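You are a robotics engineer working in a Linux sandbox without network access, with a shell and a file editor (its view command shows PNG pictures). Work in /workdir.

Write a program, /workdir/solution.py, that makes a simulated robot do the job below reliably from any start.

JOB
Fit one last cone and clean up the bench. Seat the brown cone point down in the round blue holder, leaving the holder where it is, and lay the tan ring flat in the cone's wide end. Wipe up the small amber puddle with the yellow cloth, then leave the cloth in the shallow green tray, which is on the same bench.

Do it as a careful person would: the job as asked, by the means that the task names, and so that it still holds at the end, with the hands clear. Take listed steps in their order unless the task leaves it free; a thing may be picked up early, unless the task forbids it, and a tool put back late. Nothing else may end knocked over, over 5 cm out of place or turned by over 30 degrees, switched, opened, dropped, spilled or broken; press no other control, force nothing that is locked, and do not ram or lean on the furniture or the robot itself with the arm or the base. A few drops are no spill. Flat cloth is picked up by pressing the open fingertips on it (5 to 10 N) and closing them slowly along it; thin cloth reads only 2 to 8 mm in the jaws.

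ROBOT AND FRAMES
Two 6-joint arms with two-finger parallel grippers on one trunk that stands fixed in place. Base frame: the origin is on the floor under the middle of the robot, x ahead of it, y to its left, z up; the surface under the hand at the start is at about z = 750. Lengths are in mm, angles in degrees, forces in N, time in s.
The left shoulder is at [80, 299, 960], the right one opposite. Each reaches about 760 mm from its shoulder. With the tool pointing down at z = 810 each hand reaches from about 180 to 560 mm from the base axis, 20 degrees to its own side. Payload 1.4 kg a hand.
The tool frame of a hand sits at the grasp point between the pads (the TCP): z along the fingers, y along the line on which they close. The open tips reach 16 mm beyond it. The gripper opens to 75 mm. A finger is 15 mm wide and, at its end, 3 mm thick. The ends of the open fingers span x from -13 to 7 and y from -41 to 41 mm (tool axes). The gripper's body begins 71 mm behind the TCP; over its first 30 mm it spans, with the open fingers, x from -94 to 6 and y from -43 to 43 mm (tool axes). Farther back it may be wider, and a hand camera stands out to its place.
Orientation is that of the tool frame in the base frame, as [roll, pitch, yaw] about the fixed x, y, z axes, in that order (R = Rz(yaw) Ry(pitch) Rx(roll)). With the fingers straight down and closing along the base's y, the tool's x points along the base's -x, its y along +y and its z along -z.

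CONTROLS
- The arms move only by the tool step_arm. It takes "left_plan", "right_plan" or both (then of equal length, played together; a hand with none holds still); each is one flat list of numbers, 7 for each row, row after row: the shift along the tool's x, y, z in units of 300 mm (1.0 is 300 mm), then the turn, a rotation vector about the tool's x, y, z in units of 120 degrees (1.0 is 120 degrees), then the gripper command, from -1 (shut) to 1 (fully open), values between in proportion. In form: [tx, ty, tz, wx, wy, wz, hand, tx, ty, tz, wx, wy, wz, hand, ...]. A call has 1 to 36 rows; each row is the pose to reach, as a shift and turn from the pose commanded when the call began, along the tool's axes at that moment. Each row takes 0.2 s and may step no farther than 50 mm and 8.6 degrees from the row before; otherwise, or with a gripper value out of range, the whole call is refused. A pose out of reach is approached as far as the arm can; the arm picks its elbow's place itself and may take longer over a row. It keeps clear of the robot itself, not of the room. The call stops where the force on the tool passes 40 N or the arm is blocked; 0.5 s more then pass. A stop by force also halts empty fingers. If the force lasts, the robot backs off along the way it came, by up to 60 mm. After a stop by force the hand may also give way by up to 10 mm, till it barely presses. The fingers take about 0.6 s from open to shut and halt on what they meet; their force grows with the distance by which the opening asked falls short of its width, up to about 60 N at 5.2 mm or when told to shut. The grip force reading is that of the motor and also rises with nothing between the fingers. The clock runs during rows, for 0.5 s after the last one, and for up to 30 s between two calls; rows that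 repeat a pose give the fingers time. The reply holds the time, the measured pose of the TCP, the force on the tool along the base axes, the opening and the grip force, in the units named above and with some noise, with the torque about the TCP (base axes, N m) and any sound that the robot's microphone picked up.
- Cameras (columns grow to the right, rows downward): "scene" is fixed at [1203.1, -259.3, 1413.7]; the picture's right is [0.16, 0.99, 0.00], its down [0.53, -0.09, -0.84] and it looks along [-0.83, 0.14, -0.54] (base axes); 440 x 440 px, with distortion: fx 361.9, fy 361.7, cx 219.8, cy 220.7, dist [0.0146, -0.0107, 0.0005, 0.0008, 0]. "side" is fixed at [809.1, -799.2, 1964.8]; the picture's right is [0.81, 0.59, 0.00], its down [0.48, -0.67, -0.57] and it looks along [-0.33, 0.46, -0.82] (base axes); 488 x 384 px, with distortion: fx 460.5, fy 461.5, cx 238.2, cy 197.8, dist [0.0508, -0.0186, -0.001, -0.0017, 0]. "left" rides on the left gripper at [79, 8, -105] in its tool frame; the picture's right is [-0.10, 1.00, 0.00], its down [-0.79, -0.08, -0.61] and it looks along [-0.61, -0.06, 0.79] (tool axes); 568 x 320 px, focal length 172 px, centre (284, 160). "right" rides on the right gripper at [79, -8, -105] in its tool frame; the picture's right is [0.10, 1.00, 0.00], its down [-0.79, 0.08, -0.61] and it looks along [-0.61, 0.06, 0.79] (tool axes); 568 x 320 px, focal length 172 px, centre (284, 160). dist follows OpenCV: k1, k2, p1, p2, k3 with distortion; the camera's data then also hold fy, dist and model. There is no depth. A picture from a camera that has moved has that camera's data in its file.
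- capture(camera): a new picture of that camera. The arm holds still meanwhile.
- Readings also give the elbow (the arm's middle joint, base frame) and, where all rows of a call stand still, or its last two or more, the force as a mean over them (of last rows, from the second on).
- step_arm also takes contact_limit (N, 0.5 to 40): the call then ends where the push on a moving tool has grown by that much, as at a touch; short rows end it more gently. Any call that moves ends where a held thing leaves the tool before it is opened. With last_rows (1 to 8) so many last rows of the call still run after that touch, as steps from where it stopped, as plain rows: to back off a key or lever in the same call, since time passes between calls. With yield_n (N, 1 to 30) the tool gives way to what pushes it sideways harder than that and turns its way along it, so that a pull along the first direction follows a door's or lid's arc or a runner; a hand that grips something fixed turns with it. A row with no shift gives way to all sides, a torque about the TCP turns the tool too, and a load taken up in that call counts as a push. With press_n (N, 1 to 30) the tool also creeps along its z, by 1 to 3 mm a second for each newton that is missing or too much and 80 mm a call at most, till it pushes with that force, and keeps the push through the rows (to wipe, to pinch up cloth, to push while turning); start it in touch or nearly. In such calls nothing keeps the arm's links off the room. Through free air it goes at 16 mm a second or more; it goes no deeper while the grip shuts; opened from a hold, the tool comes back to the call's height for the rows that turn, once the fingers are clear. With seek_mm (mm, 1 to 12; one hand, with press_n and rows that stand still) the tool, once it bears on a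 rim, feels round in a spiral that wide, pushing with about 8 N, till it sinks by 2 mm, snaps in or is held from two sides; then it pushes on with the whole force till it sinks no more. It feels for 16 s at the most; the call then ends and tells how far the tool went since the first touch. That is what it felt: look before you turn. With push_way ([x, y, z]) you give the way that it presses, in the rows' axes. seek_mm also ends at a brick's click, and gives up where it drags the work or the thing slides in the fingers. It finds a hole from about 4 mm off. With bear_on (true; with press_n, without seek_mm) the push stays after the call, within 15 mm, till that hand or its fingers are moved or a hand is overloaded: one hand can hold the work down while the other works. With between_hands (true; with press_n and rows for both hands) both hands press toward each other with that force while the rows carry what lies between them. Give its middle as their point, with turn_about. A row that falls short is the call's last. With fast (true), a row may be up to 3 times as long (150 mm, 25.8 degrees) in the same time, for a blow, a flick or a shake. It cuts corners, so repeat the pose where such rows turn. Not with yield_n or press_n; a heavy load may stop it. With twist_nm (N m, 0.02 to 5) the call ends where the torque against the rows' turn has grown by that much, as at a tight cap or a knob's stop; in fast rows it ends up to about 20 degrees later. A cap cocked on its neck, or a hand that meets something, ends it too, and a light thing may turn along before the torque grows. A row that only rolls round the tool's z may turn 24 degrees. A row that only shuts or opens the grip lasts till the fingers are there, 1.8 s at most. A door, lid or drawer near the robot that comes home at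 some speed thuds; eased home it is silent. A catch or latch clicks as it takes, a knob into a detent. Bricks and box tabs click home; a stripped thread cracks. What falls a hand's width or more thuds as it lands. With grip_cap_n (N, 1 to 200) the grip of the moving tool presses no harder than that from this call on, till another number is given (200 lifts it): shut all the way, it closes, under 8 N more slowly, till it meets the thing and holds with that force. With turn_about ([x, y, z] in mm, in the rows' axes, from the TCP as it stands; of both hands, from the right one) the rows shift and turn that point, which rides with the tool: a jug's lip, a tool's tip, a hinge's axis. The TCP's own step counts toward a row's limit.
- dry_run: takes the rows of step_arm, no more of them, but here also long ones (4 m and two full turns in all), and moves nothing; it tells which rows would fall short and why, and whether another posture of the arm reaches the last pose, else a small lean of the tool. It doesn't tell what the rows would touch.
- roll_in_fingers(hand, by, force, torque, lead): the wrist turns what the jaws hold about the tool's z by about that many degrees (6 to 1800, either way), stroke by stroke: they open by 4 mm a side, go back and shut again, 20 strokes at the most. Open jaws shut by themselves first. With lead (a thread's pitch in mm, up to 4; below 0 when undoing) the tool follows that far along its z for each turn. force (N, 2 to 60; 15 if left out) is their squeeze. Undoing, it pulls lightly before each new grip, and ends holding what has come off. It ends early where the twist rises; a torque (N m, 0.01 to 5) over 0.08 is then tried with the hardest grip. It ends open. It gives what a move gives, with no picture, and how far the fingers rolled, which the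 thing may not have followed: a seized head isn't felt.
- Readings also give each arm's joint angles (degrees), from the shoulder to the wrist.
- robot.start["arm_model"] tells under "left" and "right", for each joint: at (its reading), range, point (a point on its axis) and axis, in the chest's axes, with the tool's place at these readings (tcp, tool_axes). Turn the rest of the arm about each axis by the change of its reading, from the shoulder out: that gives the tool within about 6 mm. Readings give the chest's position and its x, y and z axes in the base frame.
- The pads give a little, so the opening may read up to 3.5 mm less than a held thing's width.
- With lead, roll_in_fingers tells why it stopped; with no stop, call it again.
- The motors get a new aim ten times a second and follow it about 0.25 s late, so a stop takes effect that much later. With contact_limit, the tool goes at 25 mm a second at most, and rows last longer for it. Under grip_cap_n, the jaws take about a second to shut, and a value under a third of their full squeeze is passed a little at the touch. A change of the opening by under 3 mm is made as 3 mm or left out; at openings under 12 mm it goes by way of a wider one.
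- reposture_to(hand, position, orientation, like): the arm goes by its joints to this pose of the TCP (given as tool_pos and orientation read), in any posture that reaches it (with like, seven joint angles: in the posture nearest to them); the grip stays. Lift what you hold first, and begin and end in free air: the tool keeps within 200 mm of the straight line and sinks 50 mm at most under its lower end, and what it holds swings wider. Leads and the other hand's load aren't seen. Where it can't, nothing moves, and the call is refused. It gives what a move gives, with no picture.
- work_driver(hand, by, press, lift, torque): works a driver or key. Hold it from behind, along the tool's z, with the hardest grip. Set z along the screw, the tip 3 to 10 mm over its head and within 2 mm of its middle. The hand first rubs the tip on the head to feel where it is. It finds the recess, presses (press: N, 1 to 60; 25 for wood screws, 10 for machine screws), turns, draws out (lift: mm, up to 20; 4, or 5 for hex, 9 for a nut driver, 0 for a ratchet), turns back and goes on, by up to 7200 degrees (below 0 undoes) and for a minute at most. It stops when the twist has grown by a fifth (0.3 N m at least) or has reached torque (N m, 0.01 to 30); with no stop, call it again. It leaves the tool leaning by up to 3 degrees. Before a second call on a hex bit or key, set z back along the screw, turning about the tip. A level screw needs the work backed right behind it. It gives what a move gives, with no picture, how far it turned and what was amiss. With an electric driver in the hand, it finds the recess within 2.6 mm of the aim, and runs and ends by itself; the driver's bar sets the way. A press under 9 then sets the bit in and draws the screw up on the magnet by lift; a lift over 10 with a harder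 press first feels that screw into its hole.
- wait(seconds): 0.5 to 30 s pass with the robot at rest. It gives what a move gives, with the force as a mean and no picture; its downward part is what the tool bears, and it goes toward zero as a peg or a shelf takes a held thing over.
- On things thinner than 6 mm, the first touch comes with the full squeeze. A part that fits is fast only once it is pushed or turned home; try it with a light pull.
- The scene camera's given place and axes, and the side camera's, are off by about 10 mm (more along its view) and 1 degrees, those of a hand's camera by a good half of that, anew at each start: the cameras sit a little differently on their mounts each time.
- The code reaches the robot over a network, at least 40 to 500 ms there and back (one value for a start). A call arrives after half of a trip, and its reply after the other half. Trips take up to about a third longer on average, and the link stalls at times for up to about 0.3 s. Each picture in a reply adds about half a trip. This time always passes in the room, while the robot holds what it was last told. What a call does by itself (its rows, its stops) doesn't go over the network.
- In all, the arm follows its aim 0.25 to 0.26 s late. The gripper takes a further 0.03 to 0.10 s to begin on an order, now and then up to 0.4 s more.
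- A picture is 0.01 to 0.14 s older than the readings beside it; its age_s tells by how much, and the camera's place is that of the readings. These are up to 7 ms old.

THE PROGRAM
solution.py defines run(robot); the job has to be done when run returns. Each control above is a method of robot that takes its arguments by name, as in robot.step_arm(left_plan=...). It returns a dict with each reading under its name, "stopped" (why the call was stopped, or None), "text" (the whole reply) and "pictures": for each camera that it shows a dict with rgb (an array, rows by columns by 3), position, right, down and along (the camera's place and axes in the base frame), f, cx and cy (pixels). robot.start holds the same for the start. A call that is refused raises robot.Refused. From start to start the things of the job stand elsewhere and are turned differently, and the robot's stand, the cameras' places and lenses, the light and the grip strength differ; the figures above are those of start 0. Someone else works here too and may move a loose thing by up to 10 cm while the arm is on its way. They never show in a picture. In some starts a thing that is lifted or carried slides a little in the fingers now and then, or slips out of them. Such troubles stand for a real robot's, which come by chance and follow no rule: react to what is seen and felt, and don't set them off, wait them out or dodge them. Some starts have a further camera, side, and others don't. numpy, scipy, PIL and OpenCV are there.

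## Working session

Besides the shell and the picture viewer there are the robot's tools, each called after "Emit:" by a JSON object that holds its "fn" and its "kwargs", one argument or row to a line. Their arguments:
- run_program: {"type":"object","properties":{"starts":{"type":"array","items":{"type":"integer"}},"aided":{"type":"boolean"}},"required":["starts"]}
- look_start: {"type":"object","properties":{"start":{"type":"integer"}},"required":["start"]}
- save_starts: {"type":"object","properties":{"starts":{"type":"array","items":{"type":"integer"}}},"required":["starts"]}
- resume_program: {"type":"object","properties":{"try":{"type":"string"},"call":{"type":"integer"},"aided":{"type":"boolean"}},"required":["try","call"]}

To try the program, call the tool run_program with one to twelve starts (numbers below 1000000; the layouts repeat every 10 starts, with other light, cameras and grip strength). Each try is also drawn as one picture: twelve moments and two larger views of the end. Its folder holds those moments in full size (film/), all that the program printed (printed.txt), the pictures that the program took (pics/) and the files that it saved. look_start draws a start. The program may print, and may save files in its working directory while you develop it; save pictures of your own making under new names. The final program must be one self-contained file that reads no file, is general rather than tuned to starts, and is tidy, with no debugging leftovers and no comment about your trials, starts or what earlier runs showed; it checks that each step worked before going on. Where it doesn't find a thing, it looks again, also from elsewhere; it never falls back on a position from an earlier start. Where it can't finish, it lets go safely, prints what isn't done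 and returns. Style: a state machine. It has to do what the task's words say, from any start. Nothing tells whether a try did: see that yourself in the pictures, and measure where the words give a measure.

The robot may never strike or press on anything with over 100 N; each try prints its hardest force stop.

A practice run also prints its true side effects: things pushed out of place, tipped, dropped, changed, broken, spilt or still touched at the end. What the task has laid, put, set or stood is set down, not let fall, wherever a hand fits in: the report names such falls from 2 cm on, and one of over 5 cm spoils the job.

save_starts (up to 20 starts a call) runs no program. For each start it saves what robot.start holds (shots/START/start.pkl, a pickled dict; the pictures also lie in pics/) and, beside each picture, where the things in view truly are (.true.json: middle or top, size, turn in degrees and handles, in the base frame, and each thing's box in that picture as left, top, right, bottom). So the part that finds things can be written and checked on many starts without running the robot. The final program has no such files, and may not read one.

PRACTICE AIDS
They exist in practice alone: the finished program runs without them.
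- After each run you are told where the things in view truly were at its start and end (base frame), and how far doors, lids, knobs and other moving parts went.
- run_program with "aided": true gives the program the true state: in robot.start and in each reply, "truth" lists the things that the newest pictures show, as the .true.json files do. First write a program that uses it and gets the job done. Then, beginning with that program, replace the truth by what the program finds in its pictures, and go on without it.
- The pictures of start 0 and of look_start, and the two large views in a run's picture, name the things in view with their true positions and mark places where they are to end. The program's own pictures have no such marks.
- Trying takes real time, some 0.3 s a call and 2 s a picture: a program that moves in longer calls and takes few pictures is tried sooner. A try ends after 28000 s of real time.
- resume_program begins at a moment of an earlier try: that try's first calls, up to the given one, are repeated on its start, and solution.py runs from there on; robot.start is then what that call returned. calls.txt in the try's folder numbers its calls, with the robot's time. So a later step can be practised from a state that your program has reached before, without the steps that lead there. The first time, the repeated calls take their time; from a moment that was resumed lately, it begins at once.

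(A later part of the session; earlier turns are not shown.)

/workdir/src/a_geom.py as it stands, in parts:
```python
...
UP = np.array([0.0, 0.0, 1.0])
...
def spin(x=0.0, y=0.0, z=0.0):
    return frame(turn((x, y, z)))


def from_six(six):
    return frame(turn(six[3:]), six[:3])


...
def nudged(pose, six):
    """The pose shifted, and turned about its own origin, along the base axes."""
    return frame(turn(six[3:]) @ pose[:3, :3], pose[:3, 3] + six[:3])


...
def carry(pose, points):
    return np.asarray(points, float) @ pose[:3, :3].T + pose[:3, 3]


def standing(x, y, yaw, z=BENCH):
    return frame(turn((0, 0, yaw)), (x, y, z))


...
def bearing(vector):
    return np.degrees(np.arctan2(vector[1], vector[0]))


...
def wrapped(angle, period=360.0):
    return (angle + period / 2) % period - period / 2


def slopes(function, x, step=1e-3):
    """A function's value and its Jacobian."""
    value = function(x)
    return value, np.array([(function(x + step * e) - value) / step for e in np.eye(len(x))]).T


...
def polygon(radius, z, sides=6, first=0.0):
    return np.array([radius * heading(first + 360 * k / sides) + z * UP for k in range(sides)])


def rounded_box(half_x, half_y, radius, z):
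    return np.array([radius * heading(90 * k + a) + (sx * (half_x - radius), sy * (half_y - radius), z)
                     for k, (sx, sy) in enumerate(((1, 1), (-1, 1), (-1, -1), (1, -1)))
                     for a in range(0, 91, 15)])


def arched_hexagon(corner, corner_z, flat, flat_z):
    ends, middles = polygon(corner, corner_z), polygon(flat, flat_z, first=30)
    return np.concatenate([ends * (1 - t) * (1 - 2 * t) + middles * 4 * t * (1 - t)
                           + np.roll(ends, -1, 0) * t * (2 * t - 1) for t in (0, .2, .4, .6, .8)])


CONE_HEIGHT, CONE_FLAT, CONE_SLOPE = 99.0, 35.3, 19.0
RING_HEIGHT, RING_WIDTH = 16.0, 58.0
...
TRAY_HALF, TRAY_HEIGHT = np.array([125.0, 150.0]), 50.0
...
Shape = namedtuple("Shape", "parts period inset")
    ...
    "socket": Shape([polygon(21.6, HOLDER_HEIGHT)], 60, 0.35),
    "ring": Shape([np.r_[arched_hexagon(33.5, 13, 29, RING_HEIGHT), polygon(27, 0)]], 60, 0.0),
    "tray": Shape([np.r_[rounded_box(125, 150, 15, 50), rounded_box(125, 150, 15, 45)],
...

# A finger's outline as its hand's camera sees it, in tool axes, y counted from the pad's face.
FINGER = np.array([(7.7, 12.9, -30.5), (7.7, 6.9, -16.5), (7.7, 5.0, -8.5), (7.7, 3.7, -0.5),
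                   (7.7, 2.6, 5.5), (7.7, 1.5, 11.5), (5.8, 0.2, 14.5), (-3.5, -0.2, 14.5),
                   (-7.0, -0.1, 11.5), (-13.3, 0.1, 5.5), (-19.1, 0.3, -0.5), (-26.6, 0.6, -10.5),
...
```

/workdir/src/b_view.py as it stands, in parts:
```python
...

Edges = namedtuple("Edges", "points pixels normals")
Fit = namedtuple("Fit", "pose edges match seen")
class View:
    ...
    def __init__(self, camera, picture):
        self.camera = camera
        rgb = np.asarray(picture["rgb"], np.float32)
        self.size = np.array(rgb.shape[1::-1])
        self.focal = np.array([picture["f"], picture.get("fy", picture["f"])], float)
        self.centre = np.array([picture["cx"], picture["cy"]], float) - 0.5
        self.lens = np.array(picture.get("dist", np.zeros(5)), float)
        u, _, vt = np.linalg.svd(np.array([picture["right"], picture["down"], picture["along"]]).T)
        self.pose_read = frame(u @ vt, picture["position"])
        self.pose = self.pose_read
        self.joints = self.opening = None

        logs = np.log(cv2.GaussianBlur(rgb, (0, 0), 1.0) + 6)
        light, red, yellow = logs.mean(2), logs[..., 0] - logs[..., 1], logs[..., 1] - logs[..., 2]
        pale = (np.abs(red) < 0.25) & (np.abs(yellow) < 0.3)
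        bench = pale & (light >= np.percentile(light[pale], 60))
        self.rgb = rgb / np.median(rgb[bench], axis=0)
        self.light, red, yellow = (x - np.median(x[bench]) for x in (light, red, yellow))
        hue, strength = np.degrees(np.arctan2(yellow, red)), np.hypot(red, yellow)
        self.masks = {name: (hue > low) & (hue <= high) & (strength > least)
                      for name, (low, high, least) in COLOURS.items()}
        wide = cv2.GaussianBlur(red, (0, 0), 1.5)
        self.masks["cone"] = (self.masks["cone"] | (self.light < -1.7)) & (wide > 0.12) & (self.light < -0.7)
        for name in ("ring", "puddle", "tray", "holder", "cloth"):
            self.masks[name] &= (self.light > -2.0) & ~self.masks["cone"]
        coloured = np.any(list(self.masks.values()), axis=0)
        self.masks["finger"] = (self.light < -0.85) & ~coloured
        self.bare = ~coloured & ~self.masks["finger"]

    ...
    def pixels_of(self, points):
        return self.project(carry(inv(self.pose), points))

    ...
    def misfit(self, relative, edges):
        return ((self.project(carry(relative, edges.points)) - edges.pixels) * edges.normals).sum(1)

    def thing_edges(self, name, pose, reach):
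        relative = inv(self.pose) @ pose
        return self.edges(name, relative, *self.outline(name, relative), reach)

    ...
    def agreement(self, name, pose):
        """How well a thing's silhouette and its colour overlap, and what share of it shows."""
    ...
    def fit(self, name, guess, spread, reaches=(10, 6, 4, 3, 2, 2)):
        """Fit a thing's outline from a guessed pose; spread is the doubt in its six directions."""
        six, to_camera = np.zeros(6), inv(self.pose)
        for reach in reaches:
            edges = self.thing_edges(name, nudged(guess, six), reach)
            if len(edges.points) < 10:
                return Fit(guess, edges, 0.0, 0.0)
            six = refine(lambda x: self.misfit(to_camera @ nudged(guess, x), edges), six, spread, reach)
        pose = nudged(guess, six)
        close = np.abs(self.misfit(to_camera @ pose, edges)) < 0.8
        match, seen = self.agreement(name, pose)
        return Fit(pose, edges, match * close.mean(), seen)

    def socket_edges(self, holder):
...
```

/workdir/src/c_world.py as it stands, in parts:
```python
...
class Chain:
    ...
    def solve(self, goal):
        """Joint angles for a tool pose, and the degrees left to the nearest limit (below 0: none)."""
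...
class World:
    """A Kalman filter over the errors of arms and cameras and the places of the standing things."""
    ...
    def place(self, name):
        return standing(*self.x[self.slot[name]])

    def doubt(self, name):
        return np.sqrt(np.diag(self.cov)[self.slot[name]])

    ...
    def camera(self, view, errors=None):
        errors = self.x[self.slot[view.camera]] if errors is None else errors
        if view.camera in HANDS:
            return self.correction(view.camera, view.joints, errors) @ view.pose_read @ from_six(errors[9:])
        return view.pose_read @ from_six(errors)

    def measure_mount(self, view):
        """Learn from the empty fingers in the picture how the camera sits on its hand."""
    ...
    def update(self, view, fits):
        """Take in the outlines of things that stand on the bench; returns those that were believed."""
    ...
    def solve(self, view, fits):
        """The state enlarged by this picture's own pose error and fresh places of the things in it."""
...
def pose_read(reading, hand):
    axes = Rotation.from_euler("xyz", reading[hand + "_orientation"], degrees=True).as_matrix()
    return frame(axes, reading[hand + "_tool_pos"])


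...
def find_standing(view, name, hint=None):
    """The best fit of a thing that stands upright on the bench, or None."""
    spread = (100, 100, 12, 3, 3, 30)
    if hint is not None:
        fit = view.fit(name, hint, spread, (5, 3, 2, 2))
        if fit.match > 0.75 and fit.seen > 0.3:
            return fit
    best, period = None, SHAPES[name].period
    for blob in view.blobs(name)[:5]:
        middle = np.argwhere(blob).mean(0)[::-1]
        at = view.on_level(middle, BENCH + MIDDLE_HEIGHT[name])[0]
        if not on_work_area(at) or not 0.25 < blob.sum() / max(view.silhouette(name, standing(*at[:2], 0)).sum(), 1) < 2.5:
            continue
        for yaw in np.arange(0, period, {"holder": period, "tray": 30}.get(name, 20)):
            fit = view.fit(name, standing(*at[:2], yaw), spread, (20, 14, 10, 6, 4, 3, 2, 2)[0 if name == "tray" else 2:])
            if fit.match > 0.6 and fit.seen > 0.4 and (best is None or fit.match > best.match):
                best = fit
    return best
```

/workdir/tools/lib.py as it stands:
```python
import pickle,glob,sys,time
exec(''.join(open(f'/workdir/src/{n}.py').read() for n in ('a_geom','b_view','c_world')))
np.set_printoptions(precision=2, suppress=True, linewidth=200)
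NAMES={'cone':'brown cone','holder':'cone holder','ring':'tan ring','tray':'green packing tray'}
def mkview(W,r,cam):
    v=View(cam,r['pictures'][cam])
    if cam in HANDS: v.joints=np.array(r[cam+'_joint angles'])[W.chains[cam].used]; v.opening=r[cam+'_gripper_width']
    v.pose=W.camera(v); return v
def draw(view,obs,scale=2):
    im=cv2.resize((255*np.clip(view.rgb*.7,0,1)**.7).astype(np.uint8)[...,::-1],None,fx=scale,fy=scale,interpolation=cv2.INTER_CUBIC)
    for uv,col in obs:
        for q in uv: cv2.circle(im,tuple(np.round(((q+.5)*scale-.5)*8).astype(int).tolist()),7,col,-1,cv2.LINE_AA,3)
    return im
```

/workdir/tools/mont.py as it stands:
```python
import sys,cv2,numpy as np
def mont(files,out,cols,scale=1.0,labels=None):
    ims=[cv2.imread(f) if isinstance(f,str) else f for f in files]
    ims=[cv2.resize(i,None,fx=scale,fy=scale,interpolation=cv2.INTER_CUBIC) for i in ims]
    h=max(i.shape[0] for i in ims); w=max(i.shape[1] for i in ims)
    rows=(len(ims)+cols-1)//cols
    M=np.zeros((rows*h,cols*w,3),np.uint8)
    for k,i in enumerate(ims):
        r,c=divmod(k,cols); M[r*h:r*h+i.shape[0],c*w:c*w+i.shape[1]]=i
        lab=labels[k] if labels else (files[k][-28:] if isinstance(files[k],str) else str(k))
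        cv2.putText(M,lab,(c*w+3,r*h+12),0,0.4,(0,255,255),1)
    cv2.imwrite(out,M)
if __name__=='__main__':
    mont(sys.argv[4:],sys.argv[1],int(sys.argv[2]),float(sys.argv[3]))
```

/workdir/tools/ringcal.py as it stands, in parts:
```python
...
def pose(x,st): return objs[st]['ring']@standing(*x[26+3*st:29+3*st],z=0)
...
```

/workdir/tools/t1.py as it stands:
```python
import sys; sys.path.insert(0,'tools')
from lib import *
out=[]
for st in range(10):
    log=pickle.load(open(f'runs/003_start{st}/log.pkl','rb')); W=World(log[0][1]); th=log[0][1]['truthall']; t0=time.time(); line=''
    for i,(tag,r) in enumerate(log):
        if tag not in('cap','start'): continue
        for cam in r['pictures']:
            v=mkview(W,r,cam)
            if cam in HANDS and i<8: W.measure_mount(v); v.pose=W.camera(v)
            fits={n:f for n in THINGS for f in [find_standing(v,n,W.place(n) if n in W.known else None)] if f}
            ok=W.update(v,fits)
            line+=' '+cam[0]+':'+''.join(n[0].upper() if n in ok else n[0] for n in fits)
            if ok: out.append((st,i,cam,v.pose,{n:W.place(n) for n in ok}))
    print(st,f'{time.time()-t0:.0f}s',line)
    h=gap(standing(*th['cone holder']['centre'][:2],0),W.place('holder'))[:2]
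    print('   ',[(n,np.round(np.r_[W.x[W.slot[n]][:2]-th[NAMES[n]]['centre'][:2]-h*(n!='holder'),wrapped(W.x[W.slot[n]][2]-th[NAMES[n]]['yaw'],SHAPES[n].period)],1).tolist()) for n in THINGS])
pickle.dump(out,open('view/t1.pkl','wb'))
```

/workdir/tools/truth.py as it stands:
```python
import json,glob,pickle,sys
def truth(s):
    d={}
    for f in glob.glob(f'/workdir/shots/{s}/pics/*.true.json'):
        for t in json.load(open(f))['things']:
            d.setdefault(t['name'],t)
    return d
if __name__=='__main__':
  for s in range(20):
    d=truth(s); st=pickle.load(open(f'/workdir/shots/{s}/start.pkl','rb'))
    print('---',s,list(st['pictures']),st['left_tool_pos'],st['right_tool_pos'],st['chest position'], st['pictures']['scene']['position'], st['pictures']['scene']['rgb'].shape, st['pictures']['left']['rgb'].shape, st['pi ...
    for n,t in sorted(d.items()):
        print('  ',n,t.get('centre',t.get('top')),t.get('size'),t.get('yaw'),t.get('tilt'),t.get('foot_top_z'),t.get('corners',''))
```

View /workdir/view/a.png

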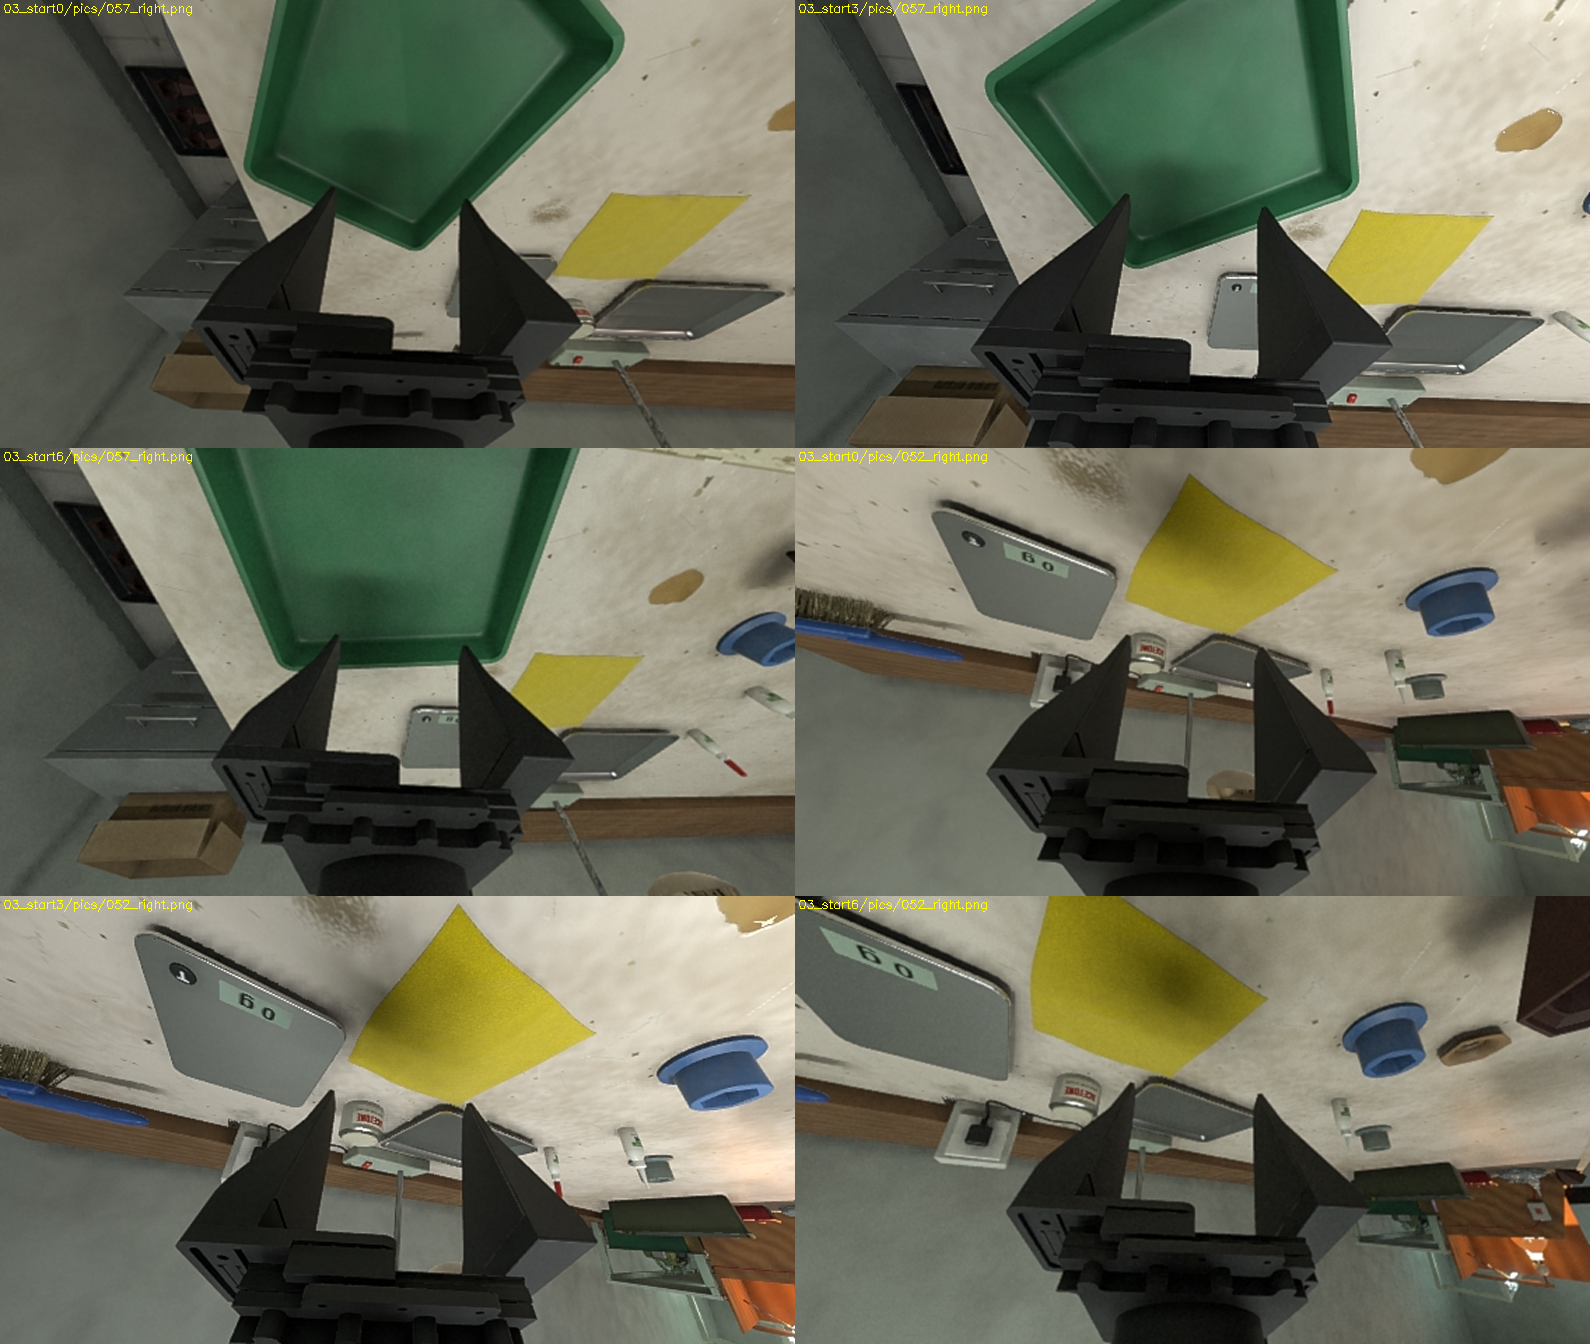

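```bash
cd /workdir; cat > tools/traycal.py <<'E'
import sys; sys.path.insert(0,'tools')
from lib import *
from mont import mont
V=[]
for st in range(10):
    log=pickle.load(open(f'runs/003_start{st}/log.pkl','rb')); W=World(log[0][1])
    for i,cam in ((0,'scene'),(0,'side'),(0,'right'),(49,'right'),(39,'right')):
        v=mkview(W,log[i][1],cam); v.centre=v.centre+([.3,0] if cam in HANDS else 0)
        t=log[0][1]['truthall']['green packing tray']
        f=find_standing(v,'tray')
        if f: V.append([st,i,v,f.pose]); print(st,i,cam,round(f.match,2),round(f.seen,2),end=' | ')
def parts(x): return [np.r_[rounded_box(x[0],x[1],x[2],50),rounded_box(x[0],x[1],x[2],x[3])],np.r_[rounded_box(x[0]-x[4],x[1]-x[4],x[2]-x[4]*.5,x[3]),rounded_box(x[0]-x[5],x[1]-x[5],x[6],0)]]
def sd(v,P,ps,pix):
    o=[]
    for part in ps:
        q=v.pixels_of(carry(P,part)); h=cv2.convexHull(q.astype(np.float32),returnPoints=False)[:,0]; q=q[h]
        s=np.roll(q,-1,0)-q; n=s[:,::-1]*(1,-1)/np.maximum(norm(s,axis=1),1e-9)[:,None]; n*=np.sign(((q-q.mean(0))*n).sum(1))[:,None]
        o.append(((pix[:,None]-q[None])*n[None]).sum(2).max(1))
    return np.min(o,0)
x=np.array([125,150,15,45,7,17,12,0.]); prior=x.copy(); sdv=np.array([.2,.2,20,20,20,20,20,1])
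for it in range(8):
    SHAPES['tray']=Shape(parts(x),180,0.)
    H=np.diag(1/sdv**2); g=(x-prior)/sdv**2; res=[]; back=[]
    for d in V:
        v=d[2]; e=v.thing_edges('tray',d[3],4)
        r,J=slopes(lambda y: sd(v,nudged(d[3],y[8:]),parts(x+y[:8]),e.pixels)+x[7]+y[7],np.zeros(14),1e-2)
        w=1/(1+(r/.4)**2)/.09/10; A=J.T@(J*w[:,None]); b=J.T@(w*r); A[8:,8:]+=np.eye(6)*1e-2
        K=A[:8,8:]@inv(A[8:,8:]); H+=A[:8,:8]-K@A[8:,:8]; g+=b[:8]-K@b[8:]; back.append((A,b)); res.append(r)
    dx=-np.linalg.solve(H,g); x=x+dx
    for d,(A,b) in zip(V,back): d[3]=nudged(d[3],-np.linalg.solve(A[8:,8:],b[8:]+A[8:,:8]@dx))
    print(x,np.median(np.abs(np.concatenate(res))))
ims=[]
for st,i,v,P in V[:4]+V[10:14]:
    e=v.thing_edges('tray',P,4); c=v.pixels_of(P[None,:3,3])[0]
    im=draw(v,[(e.pixels,(0,255,255)),(v.pixels_of(carry(P,e.points)),(0,0,255))],3)
    ims.append(cv2.getRectSubPix(im,(520,400),(float(c[0]*3),float(c[1]*3))))
mont(ims,'view/a.png',3)
E
python3 tools/traycal.py
```

```text
0 0 scene 0.97 0.99 | 0 0 side 1.0 0.98 | 0 0 right 0.98 0.96 | 0 49 right 0.93 0.56 | 1 0 scene 0.98 0.99 | 1 0 side 1.0 0.98 | 1 0 right 0.99 0.91 | 1 49 right 1.0 0.81 | 2 0 scene 0.99 0.99 | 2 0 side 0.91 0.97 | 2 0 right 0.96 0.91 | 2 49 right 1.0 0.69 | 3 0 scene 1.0 0.98 | 3 0 side 1.0 0.98 | 3 0 right 0.97 0.98 | 3 49 right 0.92 0.77 | 4 0 scene 0.97 0.98 | 4 0 side 0.97 0.99 | 4 0 right 0.99 0.99 | 4 49 right 1.0 0.53 | 5 0 scene 1.0 0.98 | 5 0 side 0.96 0.97 | 5 0 right 1.0 0.94 | 5 49 right 1.0 0.7 | 6 0 scene 1.0 0.99 | 6 0 side 0.91 0.97 | 6 0 right 0.97 0.97 | 6 49 right 1.0 0.7 | 7 0 scene 0.96 0.98 | 7 0 side 0.99 0.98 | 7 0 right 0.99 0.95 | 7 49 right 0.91 0.75 | 8 0 scene 1.0 0.99 | 8 0 side 0.96 0.99 | 8 0 right 0.91 0.94 | 8 49 right 0.94 0.65 | 9 0 scene 0.99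 0.98 | 9 0 side 1.0 0.99 | 9 0 right 0.95 0.87 | 9 49 right 0.93 0.74 | [125.13 149.89  18.61  47.59   6.28  20.49   3.45  -0.32] 0.11119149625294877
[125.19 149.85  19.3   48.09   3.74  21.72   4.97  -0.41] 0.0933262879826624
[125.19 149.85  19.81  48.98  -0.44  21.52   7.79  -0.42] 0.09032078715974357
[125.   150.    13.91  43.21   2.95  19.55   7.24   0.01] 0.2977325734665378
[125.14 149.88  19.54  48.69  -1.47  21.06   5.24  -0.38] 0.46910310177203307
[125.   150.    15.07  43.01   2.7   20.52   6.54   0.01] 0.7122081420043043
[125.15 149.87  19.22  49.08  -2.6   20.48   4.78  -0.38] 0.46475969597886163
[125.   150.    18.92  47.51  -1.55  20.27   8.16  -0.02] 2.16094069191903
```

View /workdir/view/a.png

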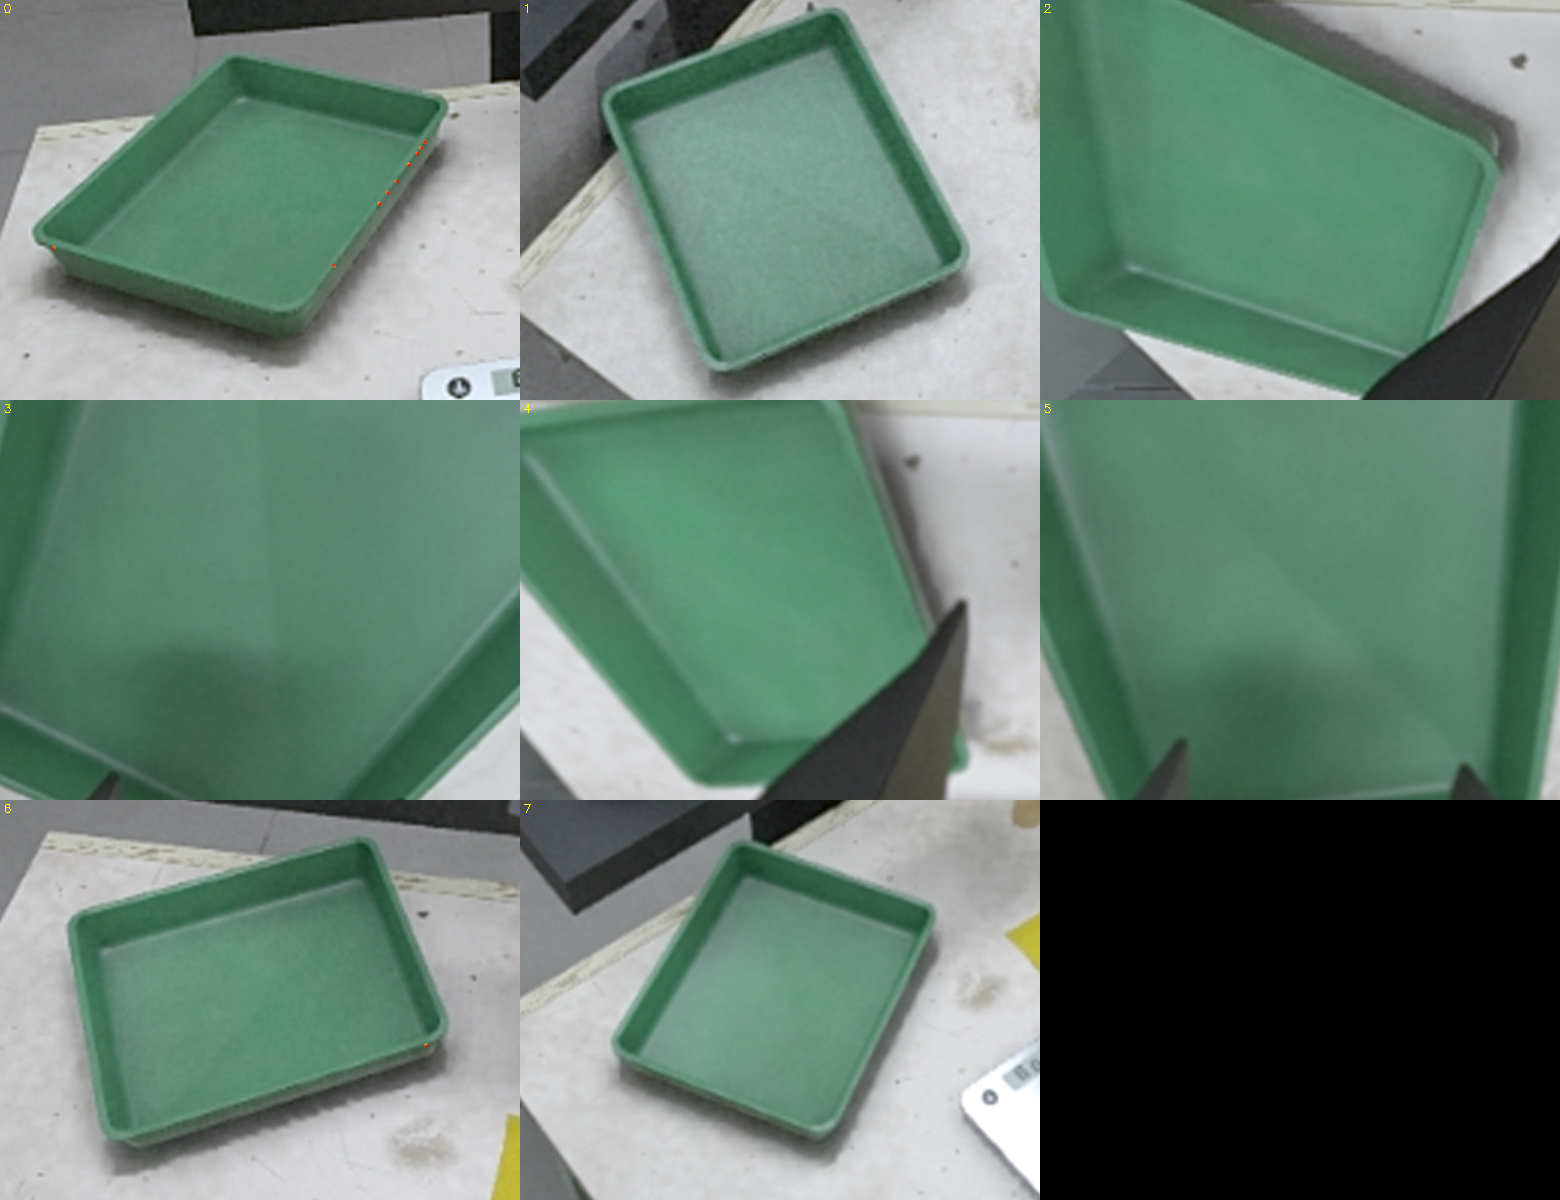

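```bash
cd /workdir; sed -i 's/^def parts(x):.*/def parts(x): return [np.r_[rounded_box(x[0],x[1],x[2],50),rounded_box(x[0],x[1],x[2],x[3]),rounded_box(x[0]-x[5],x[1]-x[5],x[6],0)]]/; s/; print(st,i,cam.*$//; s/range(8):/range(5):/' tools/traycal.py; python3 tools/traycal.py
```

```text
[125.12 149.91  18.45  46.78   7.    19.26  11.25  -0.29] 0.12005780637265318
[125.18 149.85  19.22  47.9    7.    20.93  10.69  -0.43] 0.09869399455182959
[125.2  149.85  19.52  48.23   7.    21.78  11.87  -0.46] 0.09213759843256097
[125.2  149.85  19.63  48.35   7.    22.63  12.25  -0.47] 0.09186695248786733
[125.2  149.85  19.67  48.24   7.    23.22  16.1   -0.47] 0.0903781174913687
```

```bash
cd /workdir; python3 - <<'E'
import re
s=open('src/a_geom.py').read()
a=s.index("def arched_hexagon"); b=s.index("CONE_HEIGHT, CONE_FLAT")
s=s[:a]+'''def bulging_hexagon(corners, flats, z):
    """Six arcs, from the distances of their ends and of their middles."""
    ends = polygon(1, 0) * np.c_[corners] + z * UP
    middles = polygon(1, 0, first=30) * np.c_[flats] + z * UP
    return np.concatenate([ends * (1 - t) * (1 - 2 * t) + middles * 4 * t * (1 - t)
                           + np.roll(ends, -1, 0) * t * (2 * t - 1) for t in (0, .2, .4, .6, .8)])


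'''+s[b:]
a=s.index('    "ring": Shape'); b=s.index("}\n\n# A finger")
s=s[:a]+'''    "ring": Shape([np.r_[bulging_hexagon([33.7, 32.1, 32.3, 32.2, 33.7, 30.6],
                                         [30.0, 29.4, 29.0, 30.5, 28.7, 29.4], 14.4),
                         polygon(21.3, 0, 24)]], 60, 0.1),
    "tray": Shape([np.r_[rounded_box(*TRAY_HALF, 19.5, TRAY_HEIGHT), rounded_box(*TRAY_HALF, 19.5, 48),
                         rounded_box(*TRAY_HALF - 22, 12, 0)]], 180, -0.45),
'''+s[b:]
open('src/a_geom.py','w').write(s)
s=open('src/b_view.py').read()
s=s.replace('''        close = np.abs(self.misfit(to_camera @ pose, edges)) < 0.8
        match, seen = self.agreement(name, pose)
        return Fit(pose, edges, match * close.mean(), seen)
''','''        close = 1 / (1 + self.misfit(to_camera @ pose, edges) ** 2)
        match, seen = self.agreement(name, pose)
        return Fit(pose, edges, match * close.mean(), seen)

    def best_corner(self, fit, spread):
        """The ring's corners are not quite alike: try each of them in the first one's place."""
        fits = [self.fit("ring", fit.pose @ spin(z=angle), spread, (3, 2, 2)) for angle in range(0, 360, 60)]
        return max(fits, key=lambda fit: fit.match)
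''')
s=s.replace('float) - 0.5\n','float) - CENTRE_SHIFT\n').replace('Edges = namedtuple','CENTRE_SHIFT=np.array([0.2,0.5])\nEdges = namedtuple')
open('src/b_view.py','w').write(s)
s=open('src/c_world.py').read()
s=s.replace('''        if fit.match > 0.75 and fit.seen > 0.3:
            return fit
''','''        if fit.match > 0.75 and fit.seen > 0.3:
            return view.best_corner(fit, spread) if name == "ring" else fit
''').replace('''                best = fit
    return best
''','''                best = fit
    return view.best_corner(best, spread) if best and name == "ring" else best
''')
open('src/c_world.py','w').write(s)
E
python3 tools/t1.py
```

```text
0 5s  s:HTCR r:HTCR l:HTCR s:HTCR l:HCR l:HCR l:HCR l:HCR l:HCR l:HTCR l:H l:HTCR l:HCR l:HTCR l:HTCR l:H l:HR l:HCR l:CR l:CR l:HCR l:HCR r:HC r:HC r:HC r:H r:H r:T s:HTCR
    [('holder', [2.2, 1.1, -1.5]), ('tray', [1.3, 4.1, 0.0]), ('cone', [1.3, -0.8, 0.0]), ('ring', [-0.0, -0.3, 0.4])]
1 6s  s:HTCR r:HTCR l:HTCR s:HTCR l:HTCR l:HTCR l:HTCR l:HTCR l:HCR l:HTCR l:HR l:HTCR l:HCR l:TCR l:HTCR l:h l:HR l:HCR l:HCR l:HR l:HCR l:HTCR r:HCR r:HCR r:HCR r:HCr r:HR r:HTR s:HTCR
    [('holder', [-3.2, 10.3, 3.1]), ('tray', [2.8, 4.1, -0.1]), ('cone', [3.2, -1.3, 0.5]), ('ring', [-0.7, -0.2, -1.4])]
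2 6s  s:HTCR r:HTCR l:HTCR s:HTCR l:HCR l:HCR l:HCR l:HCR l:HCR l:HTCR l:H l:HTCR l:HCR l:HTCR l:HTC l:H l:HCR l:HCR l:HCR l:CR l:HCR l:HTCR r:HCR r:HCR r:HCR r:H r:H r:T s:HTCR
    [('holder', [3.6, 10.5, -0.8]), ('tray', [-3.1, 9.3, -1.5]), ('cone', [2.0, 0.5, 0.1]), ('ring', [0.3, 3.0, 1.7])]
3 5s  s:HTCR r:HTCR l:HTCR s:HTCR l:HCR l:HCR l:HCR l:HCR l:HCR l:HTCR l:H l:TCR l:HCR l:HTCR l:HTCR l:H l:HR l:HCR l:HCR l:R l:HCR l:HTCR r:HCR r:HCR r:HCR r:H r: r:T s:HTCR
    [('holder', [1.7, 8.2, 1.0]), ('tray', [6.0, 6.9, -0.1]), ('cone', [3.3, -1.7, 0.9]), ('ring', [-0.3, 0.3, 1.1])]
4 6s  s:HTCR r:HTCR l:HtCR s:HTCR l:HCR l:HCR l:HCR l:HCR l:HCR l:HTCR l:H l:HTCR l:HCR l:HTCR l:HTCR l:H l:HR l:HCR l:HCR l:HCR l:HCR l:HCR r:HC r:HC r:HC r:H r:H r:HT s:HTCR
    [('holder', [12.3, 16.9, 1.0]), ('tray', [4.2, 5.0, -0.4]), ('cone', [2.0, -2.6, -0.0]), ('ring', [0.5, -0.3, 2.3])]
5 6s  s:HTCR r:TCR l:HTCR s:HTCR l:HTCR l:HTCR l:HTCR l:HTCR l:HCR l:HTCR l:H l:HTCr l:HCR l:HTCR l:HTCR l:H l:HCR l:HCR l:HCR l:HR l:HCR l:TCR r:HC r:HCR r:HCR r:HCR r:HR r:HT s:HTCR
    [('holder', [9.1, 10.3, -1.0]), ('tray', [2.9, 4.8, 0.3]), ('cone', [1.3, -0.9, 0.2]), ('ring', [-1.9, 2.3, 1.1])]
6 6s  s:HTCR r:HTCR l:HCR s:HTCR l:HCR l:HCR l:HCR l:HCR l:HCR l:HTCR l:HR l:HTCR l:HCR l:HTCR l:HTCR l:HR l:HR l:HCR l:HR l:HR l:HCR l:HCR r:HCR r:HCR r:HCR r:Hr r:HR r:HT s:HTCR
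    [('holder', [1.0, 2.8, 0.4]), ('tray', [1.5, 5.0, -0.0]), ('cone', [2.4, -1.4, 0.4]), ('ring', [-0.1, 3.1, -1.3])]
7 6s  s:HTCR r:HTCR l:HTCR s:HTCR l:HCR l:HCR l:HCR l:HCR l:HCR l:HTCR l:H l:HTCR l:HCR l:HTCR l:HTCR l:H l:HR l:HCR l:HCR l:HCR l:HCR l:HTCR r:HCR r:HCR r:HCR r:HR r:H r:HT s:HTCR
    [('holder', [4.4, 7.2, 0.1]), ('tray', [3.0, 5.6, -0.4]), ('cone', [2.2, -2.5, 0.5]), ('ring', [0.4, 0.8, 0.5])]
8 5s  s:HTCR r:HTCR l:HTCR s:HTCR l:HCR l:HCR l:HCR l:HCR l:HR l:HTCR l:H l:TCR l:HCR l:HTCR l:HTCR l:H l:HR l:HCR l:HR l:HR l:HCR l:HTCR r:CR r:HCR r:CR r:HCR r:H r:HT s:HTCR
    [('holder', [3.3, 8.9, -0.3]), ('tray', [6.3, 4.0, 0.5]), ('cone', [3.3, -1.7, 0.8]), ('ring', [-0.9, 1.4, -3.4])]
9 5s  s:HTCR r:HTCR l:HTCR s:HTCR l:HTCR l:HTCR l:HTCR l:HTCR l:HCR l:HTCR l:HC l:HTCR l:HCR l:HTCR l:HTCR l:H l:HR l:HCR l:CR l:CR l:HCR l:HTCR r:HC r:HC r:HC r:H r:H r:T s:HTR
    [('holder', [5.7, 0.9, 0.2]), ('tray', [1.6, 4.5, -0.5]), ('cone', [1.7, -2.1, 1.3]), ('ring', [0.5, 0.4, -0.4])]
```

```bash
cd /workdir; cat > tools/t2.py <<'E'
import sys; sys.path.insert(0,'tools')
from lib import *
cams=sys.argv[2].split(',')
for st in map(int,sys.argv[1].split(',')):
    log=pickle.load(open(f'runs/003_start{st}/log.pkl','rb')); W=World(log[0][1]); th=log[0][1]['truthall']; t0=time.time(); line=''
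    for i,(tag,r) in enumerate(log):
        if tag not in('cap','start'): continue
        for cam in r['pictures']:
            if cam not in cams: continue
            v=mkview(W,r,cam)
            if cam in HANDS and i<8: W.measure_mount(v); v.pose=W.camera(v)
            fits={n:f for n in THINGS for f in [find_standing(v,n,W.place(n) if n in W.known else None)] if f}
            ok=W.update(v,fits)
            line=cam[0]+':'+''.join(n[0].upper() if n in ok else n[0] for n in fits)
            h=gap(standing(*th['cone holder']['centre'][:2],0),W.place('holder'))[:2]
            txt=f'{st} {i:2} {line:7}'+' '.join(n[0]+str(np.round(np.r_[W.x[W.slot[n]][:2]-th[NAMES[n]]['centre'][:2]-h*(n!='holder'),wrapped(W.x[W.slot[n]][2]-th[NAMES[n]]['yaw'],SHAPES[n].period)],1).tolist())+str(np.round(W.doubt(n)[0],1)) for n in THINGS)
            if len(sys.argv)>3: print(txt)
    print(txt)
E
python3 tools/t2.py 4 left,right,scene,side v; python3 tools/t2.py 0,1,2,3,4,5,6,7,8,9 left
```

```text
4  0 s:HTCR h[18.7, 24.5, -15.8]12.4 t[-5.2, 8.6, -1.3]10.0 c[1.9, 0.2, -2.1]11.8 r[1.7, 2.3, 5.5]12.9
4  0 r:HTCR h[11.2, 20.4, -29.6]9.3 t[4.5, 4.0, 0.0]7.7 c[1.2, -2.1, 0.2]8.8 r[1.1, 0.5, 5.2]9.6
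4  0 l:HtCR h[11.0, 16.9, -25.2]7.6 t[5.3, 4.0, 0.1]7.0 c[1.3, -1.9, -0.1]7.1 r[0.6, 0.5, 4.8]7.7
4  0 s:HTCR h[11.4, 14.2, -20.5]5.9 t[5.4, 7.1, -0.2]6.2 c[2.0, -1.4, 0.1]5.7 r[0.4, 0.1, 3.7]6.1
4  3 l:HCR  h[12.3, 14.8, -21.0]5.7 t[5.1, 6.8, -0.2]6.1 c[1.5, -1.7, 0.5]5.5 r[0.1, -0.2, 2.0]5.8
4  5 l:HCR  h[12.7, 14.9, -0.7]5.7 t[5.0, 6.5, -0.2]6.1 c[1.1, -1.8, 0.5]5.5 r[-0.4, -0.5, 1.2]5.8
4  7 l:HCR  h[13.2, 15.1, -0.4]5.7 t[5.0, 6.3, -0.2]6.1 c[0.9, -1.9, 0.6]5.5 r[-0.5, -0.7, 0.9]5.8
4  9 l:HCR  h[13.2, 15.0, -0.4]5.7 t[5.1, 6.3, -0.2]6.1 c[1.0, -1.9, 0.6]5.5 r[-0.4, -0.7, 1.1]5.7
4 11 l:HCR  h[13.6, 15.2, 0.1]5.7 t[5.1, 6.3, -0.2]6.1 c[0.9, -1.9, 0.6]5.5 r[-0.6, -0.7, 1.1]5.7
4 13 l:HTCR h[13.9, 15.3, 0.1]5.6 t[3.8, 6.1, 0.7]6.0 c[0.1, -2.1, 0.7]5.5 r[-1.1, -1.1, 1.3]5.7
4 15 l:H    h[14.0, 15.1, 1.5]5.6 t[3.9, 6.0, 0.7]5.9 c[-0.0, -2.2, 0.7]5.5 r[-1.2, -1.1, 1.3]5.6
4 17 l:HTCR h[14.8, 15.7, 1.4]5.6 t[3.7, 5.6, 0.8]5.9 c[-0.1, -2.2, 0.6]5.5 r[-1.2, -1.0, 1.1]5.6
4 19 l:HCR  h[14.8, 15.3, 1.5]5.5 t[3.5, 6.1, 0.8]5.9 c[-0.5, -1.6, 0.4]5.4 r[-1.2, -0.2, 1.0]5.6
4 21 l:HTCR h[14.9, 15.8, 1.5]5.5 t[3.7, 5.3, 0.6]5.9 c[-0.4, -2.4, 0.6]5.4 r[-1.1, -0.9, 0.6]5.6
4 23 l:HTCR h[14.9, 15.7, 0.9]5.5 t[3.9, 5.4, 0.6]5.9 c[-0.3, -2.3, 0.6]5.4 r[-1.2, -1.1, 0.8]5.6
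4 25 l:H    h[15.2, 15.8, 0.8]5.5 t[3.8, 5.4, 0.6]5.8 c[-0.3, -2.3, 0.6]5.4 r[-1.2, -1.1, 0.8]5.6
4 27 l:HR   h[15.1, 15.9, 0.7]5.5 t[4.0, 5.2, 0.6]5.8 c[-0.3, -2.5, 0.7]5.4 r[-1.3, -1.3, 0.9]5.6
4 29 l:HCR  h[15.1, 15.9, 0.6]5.5 t[3.9, 5.3, 0.6]5.8 c[-0.1, -2.1, 0.8]5.4 r[-1.2, -1.2, 1.2]5.6
4 31 l:HCR  h[15.1, 16.0, 0.5]5.5 t[3.9, 5.2, 0.6]5.8 c[-0.1, -2.1, 0.9]5.4 r[-1.5, -1.4, 1.1]5.6
4 33 l:HCR  h[15.2, 15.4, 1.0]5.5 t[4.1, 5.5, 0.6]5.8 c[-0.4, -2.1, 1.0]5.4 r[-1.7, -1.4, 1.2]5.6
4 35 l:HCR  h[15.0, 15.2, 0.9]5.5 t[4.3, 5.7, 0.6]5.8 c[-0.1, -1.7, 0.9]5.4 r[-1.1, -1.1, 1.5]5.6
4 37 l:HCR  h[14.7, 15.8, 0.9]5.5 t[4.2, 5.4, 0.6]5.8 c[0.5, -1.6, 0.9]5.4 r[-0.6, -1.1, 2.2]5.5
4 39 r:HC   h[15.2, 17.3, 1.0]5.5 t[4.2, 4.4, 0.6]5.7 c[0.9, -2.2, 0.3]5.4 r[-0.5, -1.5, 2.2]5.5
4 41 r:HC   h[15.3, 17.5, 1.0]5.5 t[4.1, 4.1, 0.7]5.7 c[0.9, -2.3, 0.3]5.4 r[-0.6, -1.6, 2.2]5.5
4 43 r:HC   h[15.4, 17.6, 1.0]5.5 t[4.0, 4.1, 0.7]5.7 c[0.7, -2.3, 0.2]5.3 r[-0.7, -1.7, 2.2]5.5
4 45 r:H    h[15.7, 18.2, 1.0]5.5 t[3.4, 4.0, 0.6]5.6 c[0.4, -2.3, 0.2]5.3 r[-0.9, -1.7, 2.2]5.5
4 47 r:H    h[15.7, 18.5, 0.9]5.5 t[2.9, 4.0, 0.6]5.6 c[0.3, -2.1, 0.1]5.3 r[-0.9, -1.5, 2.1]5.5
4 49 r:HT   h[13.5, 18.3, 1.0]5.4 t[3.3, 3.1, 0.1]5.5 c[1.2, -3.3, 0.3]5.3 r[-0.6, -2.3, 2.2]5.5
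4 50 s:HTCR h[12.3, 16.9, 1.0]5.3 t[4.2, 5.0, -0.4]5.4 c[2.0, -2.6, -0.0]5.2 r[0.5, -0.3, 2.3]5.4
4 50 s:HTCR h[12.3, 16.9, 1.0]5.3 t[4.2, 5.0, -0.4]5.4 c[2.0, -2.6, -0.0]5.2 r[0.5, -0.3, 2.3]5.4
0 37 l:HCR  h[-1.9, 2.6, 0.3]11.5 t[8.6, -6.7, 1.9]13.4 c[-0.1, -0.2, 0.2]11.5 r[-0.4, -0.8, 0.4]11.6
1 37 l:HTCR h[-10.4, 5.2, 0.4]11.5 t[2.0, 6.0, 0.7]12.5 c[0.9, -0.8, 0.3]11.5 r[-0.4, -0.6, 0.9]11.5
2 37 l:HTCR h[3.4, -3.4, -0.9]11.5 t[-9.9, 2.5, -0.6]12.8 c[-1.2, 1.8, -1.2]11.5 r[1.9, 2.1, -0.1]11.6
3 37 l:HTCR h[-12.0, 3.7, 0.5]11.5 t[2.3, 8.2, -0.1]13.0 c[0.2, -0.6, 0.3]11.6 r[-0.1, -0.4, 0.9]11.6
4 37 l:HCR  h[20.7, 0.2, 0.5]11.6 t[32.3, 10.5, -89.5]13.6 c[-0.2, -0.5, 0.4]11.7 r[-0.5, -0.2, 1.8]11.5
5 37 l:TCR  h[-6.2, -0.3, -0.4]11.5 t[-2.9, 5.2, 0.9]12.9 c[-0.1, 0.8, -0.2]11.5 r[0.7, 0.9, 0.3]11.5
6 37 l:HCR  h[-15.3, 1.4, 0.2]11.6 t[0.8, 5.1, 0.0]13.4 c[1.1, 0.8, 0.4]11.7 r[0.2, -0.2, -0.2]11.5
7 37 l:HTCR h[-4.8, -2.0, -0.1]11.6 t[-4.6, 10.6, -0.8]13.2 c[-0.6, 1.5, -0.6]11.6 r[1.0, 0.9, -0.5]11.5
8 37 l:HTCR h[-3.7, 9.5, 0.4]11.5 t[9.9, 3.5, 1.2]12.8 c[1.8, -2.4, 1.2]11.6 r[-2.0, -1.3, 1.3]11.6
9 37 l:HTCR h[3.4, -0.1, 0.1]11.5 t[-5.9, 5.8, -0.9]12.9 c[-1.3, 0.5, -0.9]11.5 r[0.4, 1.7, -0.7]11.5
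```

```bash
cd /workdir; cat > tools/t3.py <<'E'
import sys; sys.path.insert(0,'tools')
from lib import *
from truth import truth
import json
from scipy.optimize import least_squares
for cam in ('scene','side'):
  R=[];OB={n:[] for n in THINGS}
  for s in range(30):
    st=pickle.load(open(f'shots/{s}/start.pkl','rb')); W=World(st); v=mkview(W,st,cam)
    th={t['name']:t for t in json.load(open(f'shots/{s}/pics/000_{cam}.true.json'))['things'][::-1]}
    T=truth(s); E={}
    for n in THINGS:
        f=find_standing(v,n)
        if not f: continue
        t=T[NAMES[n]] if n!='holder' else min((t for t in T.values() if 'holder' in t['name']),key=lambda t:t['centre'][1])
        P=standing(*t['centre'][:2],t['yaw']); P=P@spin(z=np.round(wrapped(bearing(f.pose[:,0])-t['yaw'])/SHAPES[n].period)*SHAPES[n].period) if n!='holder' else standing(*t['centre'][:2],bearing(f.pose[:,0]))
        E[n]=(P,f.edges)
    if len(E)<4: continue
    def f(x,raw=False):
        o={n:v.misfit(inv(v.pose_read@from_six(x))@P,e) for n,(P,e) in E.items()}
        return o if raw else np.concatenate([a*np.sqrt(20/len(a)) for a in o.values()])
    r=least_squares(f,np.zeros(6),loss='soft_l1',f_scale=.3); R.append(r.x)
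    for n,a in f(r.x,True).items():
        A=np.c_[E[n][1].normals,np.ones(len(a))]; OB[n].append(np.linalg.lstsq(A,a,rcond=None)[0])
  print(cam,len(R),np.mean(R,0),np.std(R,0))
  for n in OB: print('  ',n,np.mean(OB[n],0),np.std(OB[n],0))
E
python3 tools/t3.py; cat shots/4/pics/000_scene.json
```

```text
{"position": [845.5, -321.9, 1679.4], "right": [0.3669, 0.9303, 0.0], "down": [0.7749, -0.3056, -0.5533], "along": [-0.5147, 0.203, -0.833], "f": 414.3, "cx": 219.8, "cy": 220.7, "fy": 414.1, "dist": [0.0146, -0.0107, 0.0005, 0.0008, 0], "model": "radial", "age_s": 0.11}Traceback (most recent call last):
  File "/workdir/tools/t3.py", line 15, in <module>
    t=T[NAMES[n]] if n!='holder' else min((t for t in T.values() if 'holder' in t['name']),key=lambda t:t['centre'][1])
                                      ~~~^^^^^^^^^^^^^^^^^^^^^^^^^^^^^^^^^^^^^^^^^^^^^^^^^^^^^^^^^^^^^^^^^^^^^^^^^^^^^^
  File "/workdir/tools/t3.py", line 15, in <lambda>
    t=T[NAMES[n]] if n!='holder' else min((t for t in T.values() if 'holder' in t['name']),key=lambda t:t['centre'][1])
                                                                                                        ~^^^^^^^^^^
KeyError: 'centre'
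```

```bash
cd /workdir; sed -i "s/if 'holder' in t\['name'\])/if 'holder' in t['name'] and 'centre' in t)/" tools/t3.py; python3 tools/t3.py; python3 -c "
import json
for t in json.load(open('shots/4/pics/000_scene.true.json'))['things']: print(t)"
```

```text
scene 30 [-13.46  -6.    10.37  -0.42   0.68  -0.22] [ 9.88  9.77 14.44  0.78  0.64  0.52]
   holder [ 0.18 -0.05 -0.04] [0.15 0.17 0.15]
   tray [-0.5  -0.3  -0.66] [0.28 0.29 0.2 ]
   cone [ 0.29 -0.45 -0.07] [0.2  0.22 0.06]
   ring [-0.35  0.23  0.12] [0.19 0.18 0.14]
side 28 [-11.47 -13.81  14.85  -0.71   0.47  -0.14] [37.95 55.89 16.6   2.74  1.61  0.88]
   holder [ 0.11 -0.1  -0.05] [0.14 0.5  0.17]
   tray [-0.93 -3.17 -3.84] [ 2.64 10.34 11.8 ]
   cone [ 0.19 -0.6  -0.11] [0.31 0.58 0.11]
   ring [-0.23  0.31  0.05] [0.18 0.52 0.15]
{'name': 'brown cone', 'centre': [329.0, 122.0, 799.0], 'size': [82.0, 71.0, 99.0], 'yaw': 6.0, 'tilt': 0, 'foot_top_z': [750.0, 849.0], 'box': [303, 190, 335, 223]}
{'name': 'blue cone holder', 'top': [450.0, 190.0, 755.0], 'size': [36.0, 36.0], 'yaw': -90.0}
{'name': 'tan ring', 'centre': [335.0, 227.0, 758.0], 'size': [67.0, 58.0, 16.0], 'yaw': -113.0, 'tilt': 0, 'foot_top_z': [750.0, 766.0], 'box': [336, 202, 360, 219]}
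{'name': 'yellow wiping cloth', 'centre': [608.0, -50.0, 751.0], 'corners': [[706.0, -145.0, 751.0], [701.0, 52.0, 752.0], [503.0, 48.0, 751.0], [507.0, -149.0, 751.0]], 'top_z': 752.0, 'own_corners': [[503.0, 48.0, 751.0], [507.0, -149.0, 751.0], [706.0, -145.0, 751.0], [701.0, 52.0, 752.0]], 'lies_open': 1.0, 'box': [245, 285, 362, 397]}
{'name': 'green packing tray', 'centre': [385.0, -405.0, 775.0], 'size': [250.0, 300.0, 50.0], 'yaw': 84.0, 'tilt': 0, 'foot_top_z': [750.0, 800.0], 'box': [64, 232, 191, 376]}
{'name': 'cone holder', 'centre': [450.0, 190.0, 776.0], 'size': [84.0, 80.0, 52.0], 'yaw': -90.0, 'tilt': 0, 'foot_top_z': [750.0, 802.0], 'box': [341, 231, 374, 265]}
{'name': 'glue bottle', 'centre': [570.0, 350.0, 804.0], 'size': [34.0, 23.0, 108.0], 'yaw': -80.0, 'tilt': 0, 'foot_top_z': [750.0, 858.0], 'box': [432, 259, 441, 274]}
```

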